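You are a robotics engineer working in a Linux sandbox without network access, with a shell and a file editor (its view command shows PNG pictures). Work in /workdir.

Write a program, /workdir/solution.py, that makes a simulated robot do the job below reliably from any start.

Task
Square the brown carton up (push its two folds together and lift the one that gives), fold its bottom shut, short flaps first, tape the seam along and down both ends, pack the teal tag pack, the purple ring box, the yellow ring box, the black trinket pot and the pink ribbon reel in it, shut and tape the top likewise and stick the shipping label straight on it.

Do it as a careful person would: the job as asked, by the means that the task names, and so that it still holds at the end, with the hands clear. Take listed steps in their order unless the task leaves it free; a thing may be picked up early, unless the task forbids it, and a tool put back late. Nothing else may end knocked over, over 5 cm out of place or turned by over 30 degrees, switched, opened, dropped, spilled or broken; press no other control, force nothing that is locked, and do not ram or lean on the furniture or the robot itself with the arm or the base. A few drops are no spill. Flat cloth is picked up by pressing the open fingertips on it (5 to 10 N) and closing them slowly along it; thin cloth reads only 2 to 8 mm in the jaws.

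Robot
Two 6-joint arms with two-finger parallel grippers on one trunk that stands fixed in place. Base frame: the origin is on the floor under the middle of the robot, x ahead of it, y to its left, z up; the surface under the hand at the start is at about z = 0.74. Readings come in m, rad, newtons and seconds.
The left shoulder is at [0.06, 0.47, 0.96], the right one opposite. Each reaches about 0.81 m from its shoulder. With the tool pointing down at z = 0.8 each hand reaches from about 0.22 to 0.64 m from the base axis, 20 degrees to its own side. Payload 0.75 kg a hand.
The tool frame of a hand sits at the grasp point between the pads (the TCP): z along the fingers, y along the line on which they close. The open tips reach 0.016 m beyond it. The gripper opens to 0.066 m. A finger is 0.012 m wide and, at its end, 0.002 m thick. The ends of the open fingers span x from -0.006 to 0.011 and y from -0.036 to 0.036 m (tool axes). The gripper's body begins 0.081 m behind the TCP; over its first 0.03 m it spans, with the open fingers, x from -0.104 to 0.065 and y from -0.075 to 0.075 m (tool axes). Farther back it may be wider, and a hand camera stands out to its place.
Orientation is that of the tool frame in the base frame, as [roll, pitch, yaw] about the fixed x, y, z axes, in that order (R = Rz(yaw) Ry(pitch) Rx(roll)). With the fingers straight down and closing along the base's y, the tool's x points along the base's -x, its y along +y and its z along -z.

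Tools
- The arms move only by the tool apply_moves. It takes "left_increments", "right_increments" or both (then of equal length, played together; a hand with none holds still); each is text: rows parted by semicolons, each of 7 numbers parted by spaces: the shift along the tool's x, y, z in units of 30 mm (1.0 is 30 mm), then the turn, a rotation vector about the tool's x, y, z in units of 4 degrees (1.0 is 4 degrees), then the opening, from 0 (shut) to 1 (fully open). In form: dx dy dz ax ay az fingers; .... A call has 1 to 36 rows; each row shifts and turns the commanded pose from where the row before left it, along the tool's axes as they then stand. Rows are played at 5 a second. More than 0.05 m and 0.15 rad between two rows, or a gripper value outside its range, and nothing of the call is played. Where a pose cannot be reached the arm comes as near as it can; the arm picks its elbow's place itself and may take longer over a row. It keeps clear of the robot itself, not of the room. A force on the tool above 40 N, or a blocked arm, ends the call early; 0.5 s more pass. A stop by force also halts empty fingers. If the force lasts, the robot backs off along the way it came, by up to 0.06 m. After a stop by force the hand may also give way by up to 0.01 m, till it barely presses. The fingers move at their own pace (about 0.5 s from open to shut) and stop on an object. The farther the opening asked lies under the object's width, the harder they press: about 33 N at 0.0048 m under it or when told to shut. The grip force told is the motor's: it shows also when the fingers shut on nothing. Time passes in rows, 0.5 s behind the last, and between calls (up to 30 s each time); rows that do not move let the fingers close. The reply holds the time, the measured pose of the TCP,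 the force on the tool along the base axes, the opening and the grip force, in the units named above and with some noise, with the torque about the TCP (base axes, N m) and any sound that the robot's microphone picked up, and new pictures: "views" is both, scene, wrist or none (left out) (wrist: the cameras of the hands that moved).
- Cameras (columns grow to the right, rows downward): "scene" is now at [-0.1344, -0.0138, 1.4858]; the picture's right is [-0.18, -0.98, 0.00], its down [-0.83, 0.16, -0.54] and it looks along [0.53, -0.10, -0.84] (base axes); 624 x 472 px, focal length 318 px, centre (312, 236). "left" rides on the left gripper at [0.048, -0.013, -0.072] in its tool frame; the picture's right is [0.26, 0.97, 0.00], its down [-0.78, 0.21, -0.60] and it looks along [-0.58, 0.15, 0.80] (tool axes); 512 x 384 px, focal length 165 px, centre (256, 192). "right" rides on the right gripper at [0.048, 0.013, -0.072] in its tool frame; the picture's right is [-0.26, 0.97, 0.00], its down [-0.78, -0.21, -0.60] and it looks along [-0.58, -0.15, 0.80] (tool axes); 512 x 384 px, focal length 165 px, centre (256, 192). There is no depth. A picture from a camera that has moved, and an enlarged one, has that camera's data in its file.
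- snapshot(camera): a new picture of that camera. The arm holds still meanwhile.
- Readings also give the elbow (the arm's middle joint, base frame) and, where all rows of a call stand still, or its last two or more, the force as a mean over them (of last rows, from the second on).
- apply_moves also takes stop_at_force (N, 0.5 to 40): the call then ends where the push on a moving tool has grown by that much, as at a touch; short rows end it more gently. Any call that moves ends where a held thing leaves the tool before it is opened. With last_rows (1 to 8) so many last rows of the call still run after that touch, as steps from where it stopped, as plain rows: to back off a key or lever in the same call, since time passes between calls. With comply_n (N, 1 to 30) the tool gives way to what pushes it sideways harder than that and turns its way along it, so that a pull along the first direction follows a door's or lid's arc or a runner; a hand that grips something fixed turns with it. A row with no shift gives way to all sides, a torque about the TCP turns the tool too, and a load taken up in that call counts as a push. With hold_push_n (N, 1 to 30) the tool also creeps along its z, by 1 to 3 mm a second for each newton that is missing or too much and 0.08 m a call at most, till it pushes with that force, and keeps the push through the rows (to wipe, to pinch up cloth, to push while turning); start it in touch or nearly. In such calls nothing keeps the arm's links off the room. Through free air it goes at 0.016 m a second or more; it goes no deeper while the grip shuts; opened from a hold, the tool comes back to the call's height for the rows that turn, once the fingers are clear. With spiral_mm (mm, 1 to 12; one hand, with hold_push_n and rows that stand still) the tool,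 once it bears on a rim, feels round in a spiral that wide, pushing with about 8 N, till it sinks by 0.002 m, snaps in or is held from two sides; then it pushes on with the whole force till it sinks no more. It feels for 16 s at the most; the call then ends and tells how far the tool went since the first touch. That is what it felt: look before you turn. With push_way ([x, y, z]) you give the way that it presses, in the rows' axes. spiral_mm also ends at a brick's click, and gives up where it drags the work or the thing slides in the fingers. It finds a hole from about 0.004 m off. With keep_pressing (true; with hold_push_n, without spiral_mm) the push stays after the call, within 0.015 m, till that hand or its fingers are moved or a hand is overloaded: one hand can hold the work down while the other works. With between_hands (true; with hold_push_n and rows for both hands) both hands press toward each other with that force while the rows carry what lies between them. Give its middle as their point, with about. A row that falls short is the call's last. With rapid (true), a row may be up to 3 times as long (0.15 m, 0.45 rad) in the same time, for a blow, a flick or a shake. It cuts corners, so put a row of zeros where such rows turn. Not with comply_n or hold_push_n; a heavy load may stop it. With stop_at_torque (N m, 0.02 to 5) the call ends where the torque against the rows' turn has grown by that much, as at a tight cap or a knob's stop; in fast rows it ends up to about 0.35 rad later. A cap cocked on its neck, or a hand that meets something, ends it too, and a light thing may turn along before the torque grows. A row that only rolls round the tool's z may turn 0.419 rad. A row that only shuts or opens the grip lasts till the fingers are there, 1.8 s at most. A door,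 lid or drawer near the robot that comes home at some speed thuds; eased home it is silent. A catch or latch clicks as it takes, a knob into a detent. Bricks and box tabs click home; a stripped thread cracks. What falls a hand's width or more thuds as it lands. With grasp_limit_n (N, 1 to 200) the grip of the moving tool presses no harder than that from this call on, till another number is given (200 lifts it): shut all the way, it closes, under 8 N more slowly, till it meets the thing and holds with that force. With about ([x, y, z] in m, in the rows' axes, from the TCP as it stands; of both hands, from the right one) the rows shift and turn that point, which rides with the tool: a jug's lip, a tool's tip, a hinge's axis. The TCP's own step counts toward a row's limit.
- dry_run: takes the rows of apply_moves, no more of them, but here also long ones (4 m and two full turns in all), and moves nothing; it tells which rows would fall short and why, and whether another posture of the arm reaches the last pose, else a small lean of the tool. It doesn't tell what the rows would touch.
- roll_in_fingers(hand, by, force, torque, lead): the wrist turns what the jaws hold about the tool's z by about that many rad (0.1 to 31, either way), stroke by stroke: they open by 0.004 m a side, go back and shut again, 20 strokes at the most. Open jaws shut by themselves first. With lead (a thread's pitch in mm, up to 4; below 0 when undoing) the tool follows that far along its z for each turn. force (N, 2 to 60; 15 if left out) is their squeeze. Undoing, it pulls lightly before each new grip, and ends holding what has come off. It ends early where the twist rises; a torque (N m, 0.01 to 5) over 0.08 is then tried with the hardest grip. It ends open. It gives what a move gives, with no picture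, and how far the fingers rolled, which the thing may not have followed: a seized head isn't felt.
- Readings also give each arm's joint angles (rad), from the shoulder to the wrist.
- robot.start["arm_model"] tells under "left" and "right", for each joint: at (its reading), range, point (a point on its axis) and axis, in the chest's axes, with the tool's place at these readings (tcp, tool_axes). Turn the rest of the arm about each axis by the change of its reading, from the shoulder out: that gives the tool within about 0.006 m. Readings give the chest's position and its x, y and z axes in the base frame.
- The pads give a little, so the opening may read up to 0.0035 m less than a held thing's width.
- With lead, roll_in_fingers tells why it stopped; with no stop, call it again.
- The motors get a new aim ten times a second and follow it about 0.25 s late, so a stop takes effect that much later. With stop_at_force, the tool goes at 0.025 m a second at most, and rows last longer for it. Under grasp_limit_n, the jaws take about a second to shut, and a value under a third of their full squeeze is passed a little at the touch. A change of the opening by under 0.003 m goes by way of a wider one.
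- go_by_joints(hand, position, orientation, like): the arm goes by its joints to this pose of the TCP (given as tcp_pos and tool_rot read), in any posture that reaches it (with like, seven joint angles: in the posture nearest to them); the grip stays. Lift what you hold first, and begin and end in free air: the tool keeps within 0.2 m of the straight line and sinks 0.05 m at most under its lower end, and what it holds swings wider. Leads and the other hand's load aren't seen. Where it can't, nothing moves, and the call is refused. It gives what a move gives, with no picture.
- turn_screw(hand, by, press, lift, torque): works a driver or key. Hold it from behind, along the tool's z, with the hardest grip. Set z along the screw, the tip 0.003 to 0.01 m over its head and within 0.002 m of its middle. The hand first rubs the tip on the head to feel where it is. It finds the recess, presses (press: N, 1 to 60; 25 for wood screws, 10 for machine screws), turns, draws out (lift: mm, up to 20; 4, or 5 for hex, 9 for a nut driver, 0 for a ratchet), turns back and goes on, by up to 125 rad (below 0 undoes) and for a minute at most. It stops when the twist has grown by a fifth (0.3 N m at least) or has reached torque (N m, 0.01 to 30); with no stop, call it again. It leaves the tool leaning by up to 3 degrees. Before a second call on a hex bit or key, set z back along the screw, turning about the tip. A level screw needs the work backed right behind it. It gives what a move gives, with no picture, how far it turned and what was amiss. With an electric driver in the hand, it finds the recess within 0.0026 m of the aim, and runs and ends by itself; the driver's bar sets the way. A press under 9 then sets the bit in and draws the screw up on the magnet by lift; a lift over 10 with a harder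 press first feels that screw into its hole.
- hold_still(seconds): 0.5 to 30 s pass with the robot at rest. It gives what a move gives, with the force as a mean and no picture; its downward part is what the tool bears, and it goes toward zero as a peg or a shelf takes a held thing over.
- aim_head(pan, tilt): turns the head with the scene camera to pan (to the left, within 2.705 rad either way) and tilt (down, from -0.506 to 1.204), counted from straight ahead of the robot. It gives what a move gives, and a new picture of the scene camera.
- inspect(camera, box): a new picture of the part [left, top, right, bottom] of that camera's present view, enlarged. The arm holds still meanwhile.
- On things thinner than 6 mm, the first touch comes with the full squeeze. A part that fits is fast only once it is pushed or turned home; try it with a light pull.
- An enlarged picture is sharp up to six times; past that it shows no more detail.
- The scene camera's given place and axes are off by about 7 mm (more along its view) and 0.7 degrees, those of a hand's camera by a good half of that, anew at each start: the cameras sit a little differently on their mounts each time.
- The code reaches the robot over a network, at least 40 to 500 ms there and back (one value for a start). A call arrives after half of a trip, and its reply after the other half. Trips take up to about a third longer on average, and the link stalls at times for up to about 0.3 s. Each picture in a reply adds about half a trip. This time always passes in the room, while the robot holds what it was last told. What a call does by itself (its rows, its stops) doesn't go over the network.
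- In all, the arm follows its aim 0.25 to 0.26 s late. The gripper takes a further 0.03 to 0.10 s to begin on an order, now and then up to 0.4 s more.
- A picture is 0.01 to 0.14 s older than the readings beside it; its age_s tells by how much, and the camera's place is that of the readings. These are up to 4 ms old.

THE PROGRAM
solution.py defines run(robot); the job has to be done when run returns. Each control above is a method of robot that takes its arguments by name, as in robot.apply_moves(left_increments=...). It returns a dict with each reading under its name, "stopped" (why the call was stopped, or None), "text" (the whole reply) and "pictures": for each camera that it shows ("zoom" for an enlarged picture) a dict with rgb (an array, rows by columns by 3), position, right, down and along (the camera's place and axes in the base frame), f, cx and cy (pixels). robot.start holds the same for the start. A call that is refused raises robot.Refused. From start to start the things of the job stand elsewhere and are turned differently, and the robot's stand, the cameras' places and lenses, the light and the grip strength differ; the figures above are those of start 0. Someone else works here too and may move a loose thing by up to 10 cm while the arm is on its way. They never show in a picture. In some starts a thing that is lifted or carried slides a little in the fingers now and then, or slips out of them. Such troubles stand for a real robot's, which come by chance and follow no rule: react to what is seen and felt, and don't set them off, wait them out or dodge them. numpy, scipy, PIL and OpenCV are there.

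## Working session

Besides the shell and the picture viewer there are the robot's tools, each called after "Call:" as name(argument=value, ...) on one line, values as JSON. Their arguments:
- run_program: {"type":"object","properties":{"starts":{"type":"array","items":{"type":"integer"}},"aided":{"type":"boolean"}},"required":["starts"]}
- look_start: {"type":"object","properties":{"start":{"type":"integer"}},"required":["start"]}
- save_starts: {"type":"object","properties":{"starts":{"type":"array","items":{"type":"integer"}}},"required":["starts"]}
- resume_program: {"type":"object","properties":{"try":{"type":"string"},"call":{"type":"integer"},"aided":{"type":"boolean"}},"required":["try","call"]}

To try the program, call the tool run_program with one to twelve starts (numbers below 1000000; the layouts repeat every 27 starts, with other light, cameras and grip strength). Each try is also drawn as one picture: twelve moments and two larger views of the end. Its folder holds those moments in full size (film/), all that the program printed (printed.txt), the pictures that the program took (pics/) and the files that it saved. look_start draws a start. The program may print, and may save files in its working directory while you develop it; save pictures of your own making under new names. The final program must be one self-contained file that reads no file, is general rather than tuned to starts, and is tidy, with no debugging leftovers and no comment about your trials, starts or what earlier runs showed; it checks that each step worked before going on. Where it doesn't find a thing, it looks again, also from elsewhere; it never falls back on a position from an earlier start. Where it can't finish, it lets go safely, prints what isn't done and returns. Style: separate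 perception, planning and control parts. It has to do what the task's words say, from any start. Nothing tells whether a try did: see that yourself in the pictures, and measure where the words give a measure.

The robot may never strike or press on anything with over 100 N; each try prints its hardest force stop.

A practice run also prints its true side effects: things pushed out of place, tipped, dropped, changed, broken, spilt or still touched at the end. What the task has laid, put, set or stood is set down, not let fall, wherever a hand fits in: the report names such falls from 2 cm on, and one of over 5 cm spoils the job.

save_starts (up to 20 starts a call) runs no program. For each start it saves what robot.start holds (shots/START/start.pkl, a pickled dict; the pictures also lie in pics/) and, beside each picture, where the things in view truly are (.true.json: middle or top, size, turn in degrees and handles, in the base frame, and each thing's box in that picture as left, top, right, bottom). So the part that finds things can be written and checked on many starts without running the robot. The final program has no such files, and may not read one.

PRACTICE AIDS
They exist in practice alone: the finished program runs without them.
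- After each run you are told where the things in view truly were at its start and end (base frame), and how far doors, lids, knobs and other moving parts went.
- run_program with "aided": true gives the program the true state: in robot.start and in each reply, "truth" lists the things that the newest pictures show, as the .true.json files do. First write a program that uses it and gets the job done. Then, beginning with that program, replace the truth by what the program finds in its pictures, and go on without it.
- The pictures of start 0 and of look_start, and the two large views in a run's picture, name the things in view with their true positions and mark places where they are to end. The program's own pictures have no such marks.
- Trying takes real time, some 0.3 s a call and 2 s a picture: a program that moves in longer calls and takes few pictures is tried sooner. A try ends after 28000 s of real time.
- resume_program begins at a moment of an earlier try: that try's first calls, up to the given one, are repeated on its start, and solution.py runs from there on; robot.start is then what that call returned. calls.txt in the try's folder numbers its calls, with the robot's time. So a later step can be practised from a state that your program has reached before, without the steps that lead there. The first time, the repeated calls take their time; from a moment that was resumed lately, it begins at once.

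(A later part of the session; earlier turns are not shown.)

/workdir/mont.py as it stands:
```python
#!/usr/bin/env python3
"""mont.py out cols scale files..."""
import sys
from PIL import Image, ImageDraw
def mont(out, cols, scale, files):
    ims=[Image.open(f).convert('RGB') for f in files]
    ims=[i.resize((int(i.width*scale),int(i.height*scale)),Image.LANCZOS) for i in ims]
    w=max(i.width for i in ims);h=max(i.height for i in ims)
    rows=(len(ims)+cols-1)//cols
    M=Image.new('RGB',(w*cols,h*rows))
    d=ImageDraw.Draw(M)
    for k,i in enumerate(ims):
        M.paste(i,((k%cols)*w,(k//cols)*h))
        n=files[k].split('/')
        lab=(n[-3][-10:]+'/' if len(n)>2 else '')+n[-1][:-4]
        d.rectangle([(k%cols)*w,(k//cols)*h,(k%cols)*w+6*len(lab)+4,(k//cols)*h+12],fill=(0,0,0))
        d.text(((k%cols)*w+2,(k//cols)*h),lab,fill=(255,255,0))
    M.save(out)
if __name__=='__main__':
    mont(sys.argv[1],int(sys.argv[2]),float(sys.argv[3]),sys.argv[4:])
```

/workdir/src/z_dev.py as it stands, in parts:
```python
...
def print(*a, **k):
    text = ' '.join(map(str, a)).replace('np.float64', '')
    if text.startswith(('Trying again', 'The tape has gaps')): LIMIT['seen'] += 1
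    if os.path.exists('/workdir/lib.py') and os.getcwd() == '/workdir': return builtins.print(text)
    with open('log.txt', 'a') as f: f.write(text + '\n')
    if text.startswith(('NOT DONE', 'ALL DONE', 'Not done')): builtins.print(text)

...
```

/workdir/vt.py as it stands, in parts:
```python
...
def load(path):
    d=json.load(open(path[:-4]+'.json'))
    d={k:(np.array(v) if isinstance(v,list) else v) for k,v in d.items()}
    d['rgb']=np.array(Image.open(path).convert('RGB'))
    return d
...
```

```bash
cd /workdir; cat geo.py; cat lib.py; ls runs | tail -8; sed -n 285,295p runs/079_start2/calls.txt | cut -c1-300
```

```text
"""offline clearance model"""
from lib import *
def boxpts(x,y,z,n=4): return np.array([[a,b,c] for a in np.linspace(*x,n) for b in np.linspace(*y,n) for c in np.linspace(*z,n)])
def handpts(opening):
    g=opening/2; P=[]; N=[]
    for s in (-1,1):
        for t in np.linspace(0,1,8):
            z=0.016-0.068*t
            for x in (-0.006-0.023*t,0.008+0.021*t):
                for y in (0,0.002+min(0.024,0.026*t)): P.append([x,s*(g+y),z]); N.append('finger')
        for p in boxpts((-0.029,0.029),(s*g,s*(g+0.026)),(-0.075,-0.052),2): P.append(p); N.append('finger')
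    for n,b in (('rail',((-.025,.025),(-.076,.076),(-.10,-.075))),('d405',((-.12,-.07),(-.021,.021),(-.135,-.093))),('arm405',((-.07,-.02),(-.012,.012),(-.125,-.10))),('cube',((.04,.062),(-.022,.022),(-.097,-.072))),('motor',((-.04,.025),(-.025,.025),(-.135,-.10))),('wrist',((-.035,.035),(-.035,.035),(-.235,-.135)))):
        for p in boxpts(*b): P.append(p); N.append(n)
    return np.array(P),np.array(N)
def world(hand,pose,opening):
    P,N=handpts(opening); W=pose.at(P); q=ARMS[hand].solve(pose)
    if q is not None:
        el,wr,_=ARMS[hand].links(q); F=np.array([el+(wr-el)*t+o for t in np.linspace(0.3,1,8) for o in np.r_[np.eye(3),-np.eye(3)]*0.03])
        W=np.r_[W,F]; N=np.r_[N,['fore']*len(F)]
    return W,N
def boxdist(W,F,half):
    e=np.abs(F.local(W))-half; return np.linalg.norm(np.maximum(e,0),axis=1)+np.minimum(e.max(1),0)
PLATE=(Pose([-0.3,0,0.4]),vec(0.478,1,0.433))
def report(hand,pose,opening=0.0,boxes={},tag='',skip=()):
    W,N=world(hand,pose,opening); q=ARMS[hand].solve(pose); out=[]
    for n,(F,h) in dict(plate=PLATE,table=(Pose([0.6,0,0.64]),vec(0.38,1,0.1)),**boxes).items():
        dd=boxdist(W,F,h); m=~np.isin(N,skip) if n!='plate' else np.ones(len(N),bool)
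        if n=='table': m=N!='finger'
        k=np.where(m)[0][dd[m].argmin()]
        if dd[k]<0.04: out.append('%s/%s %d'%(n,N[k],dd[k]*1000))
    print(tag,hand[0],None if q is None else (np.degrees(q).round(0).astype(int).tolist(),round(float(ARMS[hand].margin(q)),2)),*out,sep=' | ')
def between(Pl,ol,Pr,orr):
    A,Na=world('left',Pl,ol); B,Nb=world('right',Pr,orr); D=np.linalg.norm(A[:,None]-B[None],axis=2); i,j=np.unravel_index(D.argmin(),D.shape); return round(D.min()*1000),str(Na[i]),str(Nb[j])
def tube(C,th,T=0.0034):
    """panels of the lying carton at wall angle th (deg): name -> (frame, half sizes), walls and flaps together"""
    t=rad(th); e=vec(math.cos(t),0,math.sin(t)); n=vec(-math.sin(t),0,math.cos(t)); A=vec(-.11,0,T); B=vec(.11,0,T); Rw=np.column_stack([e,Y,n])
    return {'left':(C@Pose(A+.075*e+T/2*n,Rw),vec(.075,.12,T/2)),'right':(C@Pose(B+.075*e-T/2*n,Rw),vec(.075,.12,T/2)),'back':(C@Pose(A+.15*e+.11*X+T/2*Z),vec(.11,.12,T/2))}
def clear(hand,pose,opening,boxes,skip=()):
    W,N=world(hand,pose,opening); m=~np.isin(N,skip); out={}
    for n,(F,h) in boxes.items():
        dd=boxdist(W[m],F,h); out[n]=(round(dd.min()*1000),str(N[m][dd.argmin()]))
    return out
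def tube2(C,th,fl=0,T=0.0034):
    """like tube, with the left bottom flap bent outward by fl deg"""
    b=tube(C,th); F,h=b['left']; H=F@Pose([0,-.045,0],turn(X,-rad(fl)))
    b['left']=(F@Pose([0,.0375,0]),vec(.075,.0825,T/2)); b['flap']=(H@Pose([0,-.0375,0]),vec(.075,.0375,T/2)); return b
def score(hand,P,opening,boxes={},need=0.008):
    q=ARMS[hand].solve(P)
    if q is None: return -9,'reach',None
    W,N=world(hand,P,opening); s={'joint':ARMS[hand].margin(q)/0.15*need,'q4':(abs(q[4])-0.2)/0.15*need,'plate':boxdist(W,*PLATE).min(),'table':W[N!='finger',2].min()-0.74}
    for n,(F,h,*x) in boxes.items(): s[n]=boxdist(W,F,h).min()+(x[0] if x else 0)
    k=min(s,key=s.get); return s[k],k,q
def axes(tau,psi,roll,base=X):
    """fingers lean tau toward heading psi; roll 0 = closing in the vertical plane (y forward-up)"""
    w=turn(Z,rad(psi))@base; f=w*math.sin(rad(tau))-Z*math.cos(rad(tau)); return f,turn(f,rad(roll))@(w*math.cos(rad(tau))+Z*math.sin(rad(tau)))
import glob as _g
for _f in sorted(_g.glob('/workdir/src/*.py')): exec(compile(open(_f).read(),_f,'exec'))
074_start2
075_start2
076_start2
077_start2
078_start2
079_start0
079_start2
079_start7
285 568.8 s apply_moves
286 570.4 s apply_moves
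287 575.0 s apply_moves
288 577.0 s apply_moves
289 578.7 s apply_moves
290 580.6 s apply_moves
291 586.2 s apply_moves
292 588.8 s apply_moves
293 588.9 s inspect
294 594.3 s apply_moves
295 594.5 s inspect
```

```bash
cd /workdir; W=200 ./lg 79 2 | sed -n 1,200p
```

```text
== step 0 call 0 t 0 
== step 1 call 29 t 29 
  teal [0.377 0.065 0.748] 87 q0.68 c0.39 err [-0. -3.]
  purple [0.436 0.233 0.748] 87 q0.58 c0.44 err [ 1. -3.]
  yellow [0.336 0.239 0.748] -93 q0.58 c0.33 err [ 1. -2.]
  black [0.43  0.146 0.748] -0 q0.57 c0.56 err [-1. -3.]
  pink [0.331 0.152 0.748] -0 q0.59 c0.35 err [ 0. -2.]
  pink [0.609 0.085 0.748] -0 q0.17 c0.19 err [278. -69.]
  shipping [0.59  0.071 0.74 ] 0 q0.73 c0.35 err [-0. -4.]
  shipping [ 0.714 -0.066  0.74 ] -37 q0.27 c0.15 err [ 124. -141.]
  shipping [ 0.691 -0.059  0.74 ] -24 q0.16 c0.13 err [ 101. -134.]
  tape [ 0.516 -0.505  0.74 ] -6 q0.55 c0.39 err [-3. -2.]
== step 2 call 37 t 29 
  SEE lying 0.456 -0.165 -117 sh3 fl [0 0 0 0] q0.61 | err [-2. -3. -0.] bw=178
  [dragged] r e[-3.  2. -0.] F[-6. -1. 11.] w0.0 bw=178 lw=2
== step 2 call 50 t 70 
  SEE lying 0.429 -0.124 -120 sh1 fl [0 0 0 0] q0.57 | err [-1. -3. -0.] bw=178 lw=2
  [dragged] l e[ 1.  1. -1.] F[-6.  7. 14.] w0.0 | r e[ 2. -5. -1.] F[6. 1. 3.] w0.0 lw=2 bw=178
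== step 2 call 61 t 92 
  SEE lying 0.445 -0.124 -91 sh3 fl [0 0 0 0] q0.59 | err [-1. -2. -0.] lw=2 bw=178
  [under 0] r e[-5.  1. -0.] F[-4. -5.  5.] w65.7 lw=2 bw=178
== step 2 call 75 t 126 
  SEE lying 0.449 -0.123 -90 sh3 fl [  0   0   0 -18] q0.60 | err [-1. -2. -0.] lw=2 lbf=-20 bw=178
  [under] r e[-2. -6. -3.] F[-6. -4.  4.] w65.8 lbf=-18 bw=178 lw=2
  [lifted] l e[ 1. -1.  0.] F[-2.  2. 19.] w0.1 | r e[-0. -3. -2.] F[-1. -2. -5.] w65.8 lbf=-17 bw=129 lw=51
== step 2 call 89 t 159 
  SEE lying 0.457 -0.126 -92 sh15 fl [0 0 0 0] q0.66 | err [-2. -3. -0.] lbf=-17 bw=165 lw=15
== step 2 call 98 t 180 
  SEE lying 0.457 -0.136 -90 sh31 fl [  0   0   0 -16] q0.61 | err [-1. -3. -0.] lw=30 lbf=-17 bw=150
  pinch [2.8]
  [hanging] r e[-2. -1. -4.] F[4. 5. 0.] w2.6 bw=138 lbf=-17 lw=42
  SEE upended 0.405 -0.092 1 sh42 fl [  1   5  -4 -29] q0.50 | err [  6.  -3. -10.] bbf=-2 bw=139 rw=41 lbf=-17
  pinch [4.6, 3.2]
== step 2 call 123 t 242 
  SEE upended 0.361 -0.087 1 sh89 fl [-38   2 -56 -22] q0.68 | err [-1. -3. -0.] fbf=-36 bbf=-52 bw=91 rw=89 lbf=-17
== step 3 call 124 t 242 
  SEE upended 0.362 -0.087 1 sh89 fl [-38   2 -55 -21] q0.68 | err [-1. -3. -0.] fbf=-36 bbf=-52 bw=91 rw=89 lbf=-17
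  [creased] l e[-1. -4.  5.] F[-2.  4.  4.] w0.0 | r e[ 3. -1.  5.] F[-4. -4.  2.] w0.1 rbf=120 lbf=121 rw=88 lw=88 bw=92 fbf=-36 bbf=-52
== step 3 call 132 t 270 
  SEE upended 0.363 -0.092 -7 sh88 fl [-38  68 -60  68] q0.69 | err [-0. -3. -0.] bbf=-52 bw=92 rbf=68
  [wedged] r e[-0. -4. -7.] F[1. 1. 4.] w46.1 bw=92 fbf=-36 bbf=-52 rbf=96 lbf=100 rw=88 lw=88
  [closed] l e[ 1. -2.  2.] F[-2.  3. 17.] w66.1 fbf=91 bw=93 rbf=97 bbf=-52 lbf=100 btf=4 rw=87 lw=87
  [closed] r e[4. 2. 3.] F[-2. -2. 16.] w65.4 bbf=90 fbf=90 rbf=90 bw=93 lbf=90 rw=87 lw=87 btf=-5
  [straddled] l e[-2. -0. -2.] F[ 1. -3. 24.] w65.8 rbf=90 rw=87 bbf=90 fbf=90 bw=93 lbf=90 ftf=8
  SEE upended 0.365 -0.092 -8 sh89 fl [90 95 90 95] q0.00 | err [-4. -4. -0.] rbf=90 rw=87 bbf=90 fbf=90 bw=93 lbf=90 ftf=8
  tape [ 0.516 -0.506  0.74 ] -6 q0.57 c0.40 
  tape [ 0.517 -0.505  0.74 ] -5 q0.56 c0.29 err [-3. -2.]
== step 3 call 168 t 362 gun
   roll [138 -44] l5 f[0. 0.] e[-3  1  0] true[-9  5  1] l3 give[0 0 0] trim[1 0 0] a35 q0.61 w21.9 
   roll [128 -48] l3 f[0. 0.] e[ 3 -1 -1] true[-1  4  0] l2 give[0 0 0] trim[-1  1  1] a35 q0.62 w21.9 
   roll [124 -48] l3 f[-5.5  0. ] e[  2   6 -10] true[  1  12 -10] l6 give[14  2 -1] trim[-1 -2  7] a35 q0.59 w23.2 
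   roll [124 -48] l3 f[-5.5  0. ] e[ 2 -1  0] true[0 4 0] l7 give[16  1 -1] trim[-1 -1  6] a35 q0.60 w23.2 
   roll [124 -30] l3 f[-5.5  0. ] e[ 5 -7 -3] true[ 0 -1 -2] l8 give[20 -1 -3] trim[-1  2  7] a36 q0.62 w23.7 rip
   roll [124 -12] l3 f[-5.5  0. ] e[ 6 -7  5] true[ 1 -4  6] l9 give[22 -4 -3] trim[-1  4  3] a36 q0.60 w23.9 rip
   roll [129  -6] l10 f[0. 0.] e[ 2  3 -4] true[-3  7 -3] l9 give[0 0 0] trim[0 1 4] a35 q0.60 w22.1 
   roll [128  24] l17 f[0. 0.] e[-2  2  1] true[-9  5  1] l15 give[0 0 0] trim[0 0 3] a35 q0.60 w22.0 
   roll [101  23] l17 f[0. 0.] e[-2  0  1] true[-7  3  1] l16 give[0 0 0] trim[1 0 3] a35 q0.60 w22.0 
   roll [101  15] l16 f[ 0.  -6.5] e[-3 -1 -2] true[-8  3 -1] l14 give[0 0 0] trim[3 1 3] a35 q0.59 w22.0 rip
   roll [82 15] l17 f[ 0.  -6.5] e[ 3 -3 -1] true[-2  2 -1] l16 give[-1 -1  0] trim[0 2 3] a35 q0.59 w22.0 
   roll [82 15] l17 f[ 0.  -7.5] e[ 3 -3 -2] true[-1  1 -1] l17 give[ 0 -1  0] trim[-1  4  3] a35 q0.60 w22.0 
   roll [82 15] l17 f[ 0.  -8.5] e[-1  0 -1] true[-6  4 -1] l16 give[0 0 1] trim[-1  4  3] a35 q0.59 w22.0 
   roll [64 15] l19 f[ 0.  -6.5] e[-2  4 -1] true[-8  8 -1] l17 give[ 0 -1  1] trim[0 1 3] a35 q0.59 w22.0 rip
   roll [45 15] l21 f[ 0.  -6.5] e[-1 -1 -1] true[-5  3  0] l20 give[-1 -1  0] trim[1 2 3] a35 q0.58 w22.0 rip
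   roll [27 15] l23 f[ 0.  -6.5] e[ 0 -2  0] true[-5  3  0] l23 give[ 0 -1  1] trim[1 3 3] a35 q0.59 w22.0 
   roll [27 15] l23 f[ 0.  -7.5] e[ 0 -1 -1] true[-6  3 -1] l22 give[-1  0  1] trim[1 3 3] a35 q0.59 w22.0 
   roll [27 15] l23 f[ 0.  -8.5] e[ 1  1 -1] true[-4  5 -1] l23 give[-1 -1  0] trim[0 2 3] a35 q0.58 w22.0 
   roll [ 8 15] l27 f[ 0.  -6.5] e[0 0 0] true[-5  3 -1] l26 give[0 0 1] trim[1 2 3] a35 q0.60 w22.0 rip
   roll [-10  15] l30 f[ 0.  -6.5] e[1 1 0] true[-2  3 -1] l30 give[ 0 -1  1] trim[0 2 3] a35 q0.61 w22.0 rip
   roll [-29  15] l34 f[ 0.  -6.5] e[ 0 -1  0] true[-3  1 -1] l34 give[-1  0  1] trim[0 3 3] a35 q0.61 w22.0 rip
   roll [-47  15] l38 f[ 0.  -6.5] e[-2 -1  1] true[-5  1  0] l37 give[ 0 -1  1] trim[2 3 3] a35 q0.61 w22.0 rip
  MISS left 0.104 [0.4217 0.0049 0.9943] [ 0.3469 -0.0242  1.0609]
   roll [-66  15] l42 f[ 0.  -6.5] e[1 0 0] true[-1  4 -1] l42 give[-3 -1  1] trim[0 3 3] a35 q0.58 w22.0 
   roll [-66  15] l42 f[ 0.  -6.5] e[5 1 1] true[ 0  5 -2] l42 give[ 2 -2  2] trim[-1  2  3] a36 q0.63 w22.0 
   roll [-66  15] l42 f[ 0.  -6.5] e[-1  0  0] true[-3  3 -1] l43 give[-2  0  2] trim[-2  4  3] a35 q0.59 w22.1 
   roll [-66  15] l42 f[ 0.  -6.5] e[2 0 1] true[-1  3 -1] l43 give[ 4 -3  4] trim[0 1 3] a36 q0.62 w22.1 
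   roll [-66  15] l42 f[ 0.  -7.5] e[3 0 1] true[-1  2 -1] l44 give[ 6 -2  5] trim[-1  2  3] a36 q0.62 w22.0 
   roll [-66  15] l42 f[ 0.  -8.5] e[2 0 1] true[-4  4 -2] l45 give[ 8 -1  7] trim[0 3 3] a35 q0.65 w22.5 
   roll [-66  15] l42 f[ 0.  -8.5] e[3 0 1] true[-1  4 -1] l47 give[13  0 10] trim[1 3 3] a36 q0.64 w22.5 
   roll [-66  15] l42 f[ 0.  -8.5] e[-2  0  0] true[-2  4 -1] l47 give[ 9  0 11] trim[-1  2  3] a35 q0.59 w22.9 
   roll [-66  15] l42 f[ 0.  -8.5] e[-2  0  0] true[0 4 0] l48 give[10  0 11] trim[1 2 3] a35 q0.58 w23.0 
   roll [-84  15] l46 f[ 0.  -6.5] e[ 4 -1  0] true[ 3  2 -2] l52 give[10 -1 13] trim[-1  2  3] a35 q0.58 w23.0 rip
   roll [-103   15] l50 f[ 0.  -6.5] e[4 0 0] true[ 2  3 -1] l56 give[ 9 -1 13] trim[-3  3  3] a35 q0.60 w23.0 rip
== step 3 call 240 t 462 edge
   roll [-110   22] l51 f[0. 0.] e[-4 -3  1] true[-7  0  0] l51 give[0 0 0] trim[-2  1  2] a36 q0.64 w22.0 
   roll [-134   16] l54 f[0. 0.] e[1 2 1] true[-3  4 -1] l55 give[0 0 0] trim[-3  1  1] a36 q0.65 w22.0 
   roll [-130  -11] l56 f[0. 0.] e[0 1 1] true[-5  3 -2] l56 give[0 0 0] trim[-2  0  0] a36 q0.64 w22.0 
   roll [-124  -12] l56 f[5.5 0. ] e[ 3 -2 -4] true[-1 -1 -8] l54 give[-7  2 -8] trim[-2  3 -2] a35 q0.63 w22.3 
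   roll [-124  -12] l56 f[5.5 0. ] e[ 3 -1 -7] true[ 0  2 -9] l52 give[-13   3 -15] trim[-2  4 -1] a35 q0.63 w23.4 rip
   roll [-124  -30] l56 f[5.5 0. ] e[3 4 1] true[0 7 0] l52 give[-14   2 -15] trim[-2  1 -3] a36 q0.62 w23.3 
   roll [-124  -30] l56 f[6.3 0. ] e[4 1 1] true[ 0  4 -1] l51 give[-15   1 -15] trim[-3  0 -4] a36 q0.64 w23.4 
   roll [-124  -30] l56 f[7.2 0. ] e[ 4 -2  0] true[ 0  2 -3] l50 give[-16  -2 -18] trim[-3  0 -6] a37 q0.62 w24.1 
   roll [-124  -30] l56 f[7.2 0. ] e[ 4  0 -1] true[ 0  3 -4] l50 give[-16  -1 -18] trim[-2  0 -5] a37 q0.61 w24.1 
   roll [-124  -48] l56 f[5.5 0. ] e[5 1 0] true[ 1  4 -2] l50 give[-17  -1 -18] trim[-3  0 -5] a37 q0.63 w24.3 rip
  #261 heard: snap
   roll [-124  -48] l47 f[4. 0.] e[ 4 -1 -2] true[-2  3 -4] l40 give[-19  -1 -15] trim[-2  0 -3] a37 q0.65 w24.3 snap
   roll [-144  -48] l45 f[0. 0.] e[-16  -4 -19] true[-21  -1 -21] l38 give[0 0 0] trim[-5  2  0] a38 q0.63 w23.8 
  [gun down] r e[ 0. -0.  0.] F[-4.  0.  1.] w21.6 bw=92 bbf=90 lw=88 lbf=90
== step 3 call 274 t 542 
  SEE upended 0.366 -0.098 -7 sh88 fl [88 95 89 95] q0.53 | err [-1. -2. -0.] bw=92 bbf=90 rbf=90
  tape seam [-0.45 -0.49 -0.56 -0.59 -0.6  -0.66 -0.69 -0.71 -0.72 -0.75 -0.76 -0.78 -0.78 -0.79] across [-24  22]
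  tape near end [-0.81 -0.8  -0.77 -0.77 -0.77 -0.74 -0.73 -0.73] across [-24  22]
  tape far end [-0.45 -0.45 -0.44 -0.42 -0.4  -0.38 -0.36 -0.4 ] across [-26  30]
  shares {'seam': (1.0), 'near end': (1.0), 'far end': (1.0)}
== step 4 call 279 t 555 
  SEE upended 0.366 -0.098 -7 sh88 fl [87 95 92 95] q0.54 | err [-1. -2. -0.] bw=92 bbf=90 rbf=90
  MISS left 0.325 [0.2253 0.5122 1.0353] [0.5179 0.372  1.0604]
  MISS right 0.211 [ 0.2253 -0.5122  1.0353] [ 0.4321 -0.4691  1.0425]
== step 4 call 292 t 589 
  SEE on end 0.380 -0.104 -3 sh88 fl [90 90 90 90] q0.57 | err [ 2. -6. -3.] bw=93 rw=87 bbf=90
== step 4 call 305 t 620 
  SEE upright 0.390 -0.099 -0 sh92 fl [ 2  1  0 -1] q0.64 | err [-1. -2.  2.] bw=92
== step 5 call 306 t 620 
  SEE upright 0.390 -0.099 -0 sh92 fl [ 2  0  0 -1] q0.64 | err [-1. -2.  2.] bw=92
== step 5 call 314 t 646 
  SEE upright 0.389 -0.097 1 sh92 fl [  2 -25   0 -38] q0.62 | err [-1. -3.  2.] ltf=-26 bw=93
  pinch [3.4, 3.6]
== step 5 call 329 t 683 
  SEE upright 0.365 -0.271 0 sh92 fl [-57 -32 -52 -38] q0.64 | err [-1. -2.  2.] btf=-52 ltf=-26 bw=93 lw=87 lbf=90 bbf=90 rtf=-35
== step 6 call 330 t 683 
  teal [0.377 0.069 0.748] 87 q0.70 c0.43 err [-0. -3.]
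  SEE upright 0.366 -0.271 0 sh93 fl [-58 -32 -52 -38] q0.65 | err [-1. -2.  2.] btf=-52 ltf=-26 bw=93 lw=87 lbf=90 bbf=90 rtf=-35
  teal [0.363 0.069 0.748] 90 q0.39 c0.05 err [-14.  -3.]
Trying again, as the teal tag pack is no longer where it was seen.
== step 6 call 336 t 700 
  teal [0.377 0.069 0.748] -93 q0.70 c0.41 err [-0. -3.]
  SEE upright 0.366 -0.271 0 sh92 fl [-58 -32 -52 -38] q0.65 | err [-1. -2.  2.] btf=-52 ltf=-26 bw=93 lw=87 lbf=90 bbf=90 rtf=-35
  teal [0.371 0.07  0.748] -93 q0.52 c0.08 err [-6. -2.]
== step 6 call 349 t 728 
  teal [ 0.321 -0.029  0.74 ] -1 q0.67 c0.38 err [-1. -2.]
  SEE upright 0.366 -0.271 0 sh92 fl [-58 -32 -52 -38] q0.64 | err [-1. -2.  2.] btf=-52 ltf=-26 bw=93 lw=87 lbf=90 bbf=90 rtf=-35
  teal [ 0.321 -0.04   0.74 ] -1 q0.42 c0.04 err [ -1. -13.]
Trying again, as the teal tag pack is no longer where it was seen.
NOT DONE: halted in step 6
== step 6 call 355 t 744 end
```

```bash
cd /workdir; for d in runs/06[0-6]_* runs/07[3-9]_*; do echo $d $(stat -c %y $d/calls.txt | cut -c12-19) $(tail -1 $d/calls.txt) ; done; nproc; free -g | head -2
```

```text
runs/060_start7 00:00:00 334 403.9 s snapshot
runs/061_start7 00:00:00 376 459.4 s inspect
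runs/062_start7 00:00:00 511 639.5 s snapshot
runs/063_start7 00:00:00 377 459.5 s snapshot
runs/064_start7 00:00:00 608 776.4 s inspect
runs/065_start7 00:00:00 672 857.0 s inspect
runs/066_start0 00:00:00 41 44.6 s snapshot
runs/066_start1 00:00:00 41 43.8 s snapshot
runs/066_start10 00:00:00 41 56.0 s snapshot
runs/066_start11 00:00:00 41 47.1 s snapshot
runs/066_start12 00:00:00 41 54.9 s snapshot
runs/066_start2 00:00:00 41 47.7 s snapshot
runs/066_start4 00:00:00 41 49.2 s snapshot
runs/066_start6 00:00:00 41 47.0 s snapshot
runs/073_start2 00:00:00 262 503.1 s apply_moves
runs/074_start2 00:00:00 266 529.2 s apply_moves
runs/075_start2 00:00:00 237 474.1 s inspect
runs/076_start2 00:00:00 263 519.8 s inspect
runs/077_start2 00:00:00 305 603.3 s inspect
runs/078_start2 00:00:00 301 590.9 s inspect
runs/079_start0 00:00:00 437 921.4 s apply_moves
runs/079_start2 00:00:00 355 744.2 s apply_moves
runs/079_start7 00:00:00 325 736.8 s apply_moves
2
               total        used        free      shared  buff/cache   available
Mem:               3           0           3           0           0           3
```

```bash
cd /workdir; ls runs/065_start7/pics | grep png | tail -22 | tr '\n' ' '; tail -32 runs/065_start7/printed.txt | cut -c1-250; grep -n "label" exp/e46.py | head -20; python3 - <<'E'
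import json,glob
for f in sorted(glob.glob('/workdir/shots/7/pics/*scene*.true.json')):
    t=json.load(open(f)); t=t if isinstance(t,list) else t.get('things',t)
    for o in t:
        if 'label' in o['name']: print(o)
E
```

```text
680_zoom.png 681_scene.png 698_scene.png 717_zoom.png 718_scene.png 719_zoom.png 722_left.png 727_left.png 728_zoom.png 731_left.png 734_left.png 737_left.png 740_left.png 743_left.png 744_zoom.png upbox [[0.368, -0.227, 0.74], [0.368, -0.227, 0.74], [0.368, -0.228, 0.74]] -1
0.0481
upbox [[0.368, -0.227, 0.74], [0.368, -0.227, 0.74], [0.368, -0.228, 0.74]] -1
0.048
[set] #638 r [ 0.317 -0.263  0.793] e[-1.  1. -0.] F[1. 0. 0.] w47.9 bw=92 lbf=90 bbf=90 lw=88 fbf=90 btf=-54 ltf=-26 rbf=90 ([0.365, -0.227, 0.748], -1.0) 
CHECKPOINT packed call 645 t 832.6
{'name': 'shipping label', 'centre': [0.66, 0.194, 0.815], 'size': [0.076, 0.114, 0.0], 'yaw': -89.0, 'tilt': 0, 'foot_top_z': [0.814, 0.816]}
[(array([-42.,  41., 103., 116.,  44., -55.]), np.float64(0.42)), (array([-38.,  46.,  93., 114.,  39., -49.]), np.float64(0.34))] [[-0.02  0.41  0.91]
 [ 1.    0.01  0.02]
 [ 0.    0.91 -0.41]]
[at] #654 l [0.599 0.191 0.819] e[-1. -0. -1.] F[-3.  3.  2.] w24.0 btf=-54 ltf=-26 bw=92 ([0.365, -0.227, 0.748], -1.0) 
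CHECKPOINT atlabel call 656 t 844.7
[grip] #658 l [0.603 0.189 0.83 ] e[ 3. -2. 10.] F[-12.   5.  12.] w0.1 btf=-54 ltf=-26 bw=92 ([0.365, -0.227, 0.748], -1.0) 
[pull] #661 l [0.587 0.194 0.83 ] e[7. 3. 7.] F[ 4. -2.  1.] w0.1 btf=-54 ltf=-26 bw=92 ([0.365, -0.227, 0.748], -1.0) 
{'name': 'shipping label', 'centre': [0.646, 0.199, 0.825], 'size': [0.076, 0.114, 0.0], 'yaw': -88.0, 'tilt': 18, 'foot_top_z': [0.815, 0.836]}
[pull] #664 l [0.542 0.192 0.823] e[ 1.  1. -3.] F[ 4. -2. -3.] w0.0 btf=-54 ltf=-26 bw=92 ftf=-58 ([0.365, -0.227, 0.748], -1.0) 
{'name': 'shipping label', 'centre': [0.601, 0.195, 0.814], 'size': [0.076, 0.114, 0.0], 'yaw': -88.0, 'tilt': 10, 'foot_top_z': [0.806, 0.823]}
[pull] #667 l [0.482 0.191 0.841] e[ 1.  1. -1.] F[ 3. -2. -3.] w0.0 btf=-54 ftf=-58 ltf=-26 bw=92 lw=88 ([0.365, -0.227, 0.748], -1.0) 
{'name': 'shipping label', 'centre': [0.532, 0.194, 0.805], 'size': [0.076, 0.114, 0.0], 'yaw': -88.0, 'tilt': 40, 'foot_top_z': [0.771, 0.838]}
[pull] #670 l [0.481 0.192 0.901] e[ 0.  2. -1.] F[ 0.  0. -3.] w0.0 btf=-54 ltf=-26 ftf=-58 bw=92 lw=88 ([0.365, -0.227, 0.748], -1.0) 
{'name': 'shipping label', 'centre': [0.533, 0.195, 0.868], 'size': [0.076, 0.114, 0.0], 'yaw': -88.0, 'tilt': 36, 'foot_top_z': [0.836, 0.899]}
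15:    eyes.look('scene'); t=T('shipping label'); print(t)
17:    keep(eyes.zoom(Lb.p,0.08),'label')
23:    checkpoint(d,eyes,'atlabel',G=st['G'],Lb=Lb)
26:        d.move({'left':N(b,u)},speed=0.05); show(d,'pull',['left']); print(T('shipping label')); eyes.look('left')
{'name': 'shipping label', 'centre': [0.66, 0.194, 0.815], 'size': [0.076, 0.114, 0.0], 'yaw': -89.0, 'tilt': 0, 'foot_top_z': [0.814, 0.816], 'box': [209, 170, 227, 195]}
```

```bash
cd /workdir; p=runs/065_start7/pics; python3 mont.py tmp/m.png 3 1 $p/719_zoom.png $p/722_left.png $p/727_left.png $p/728_zoom.png $p/731_left.png $p/734_left.png $p/740_left.png $p/743_left.png $p/744_zoom.png
```

```text
(no output)
```

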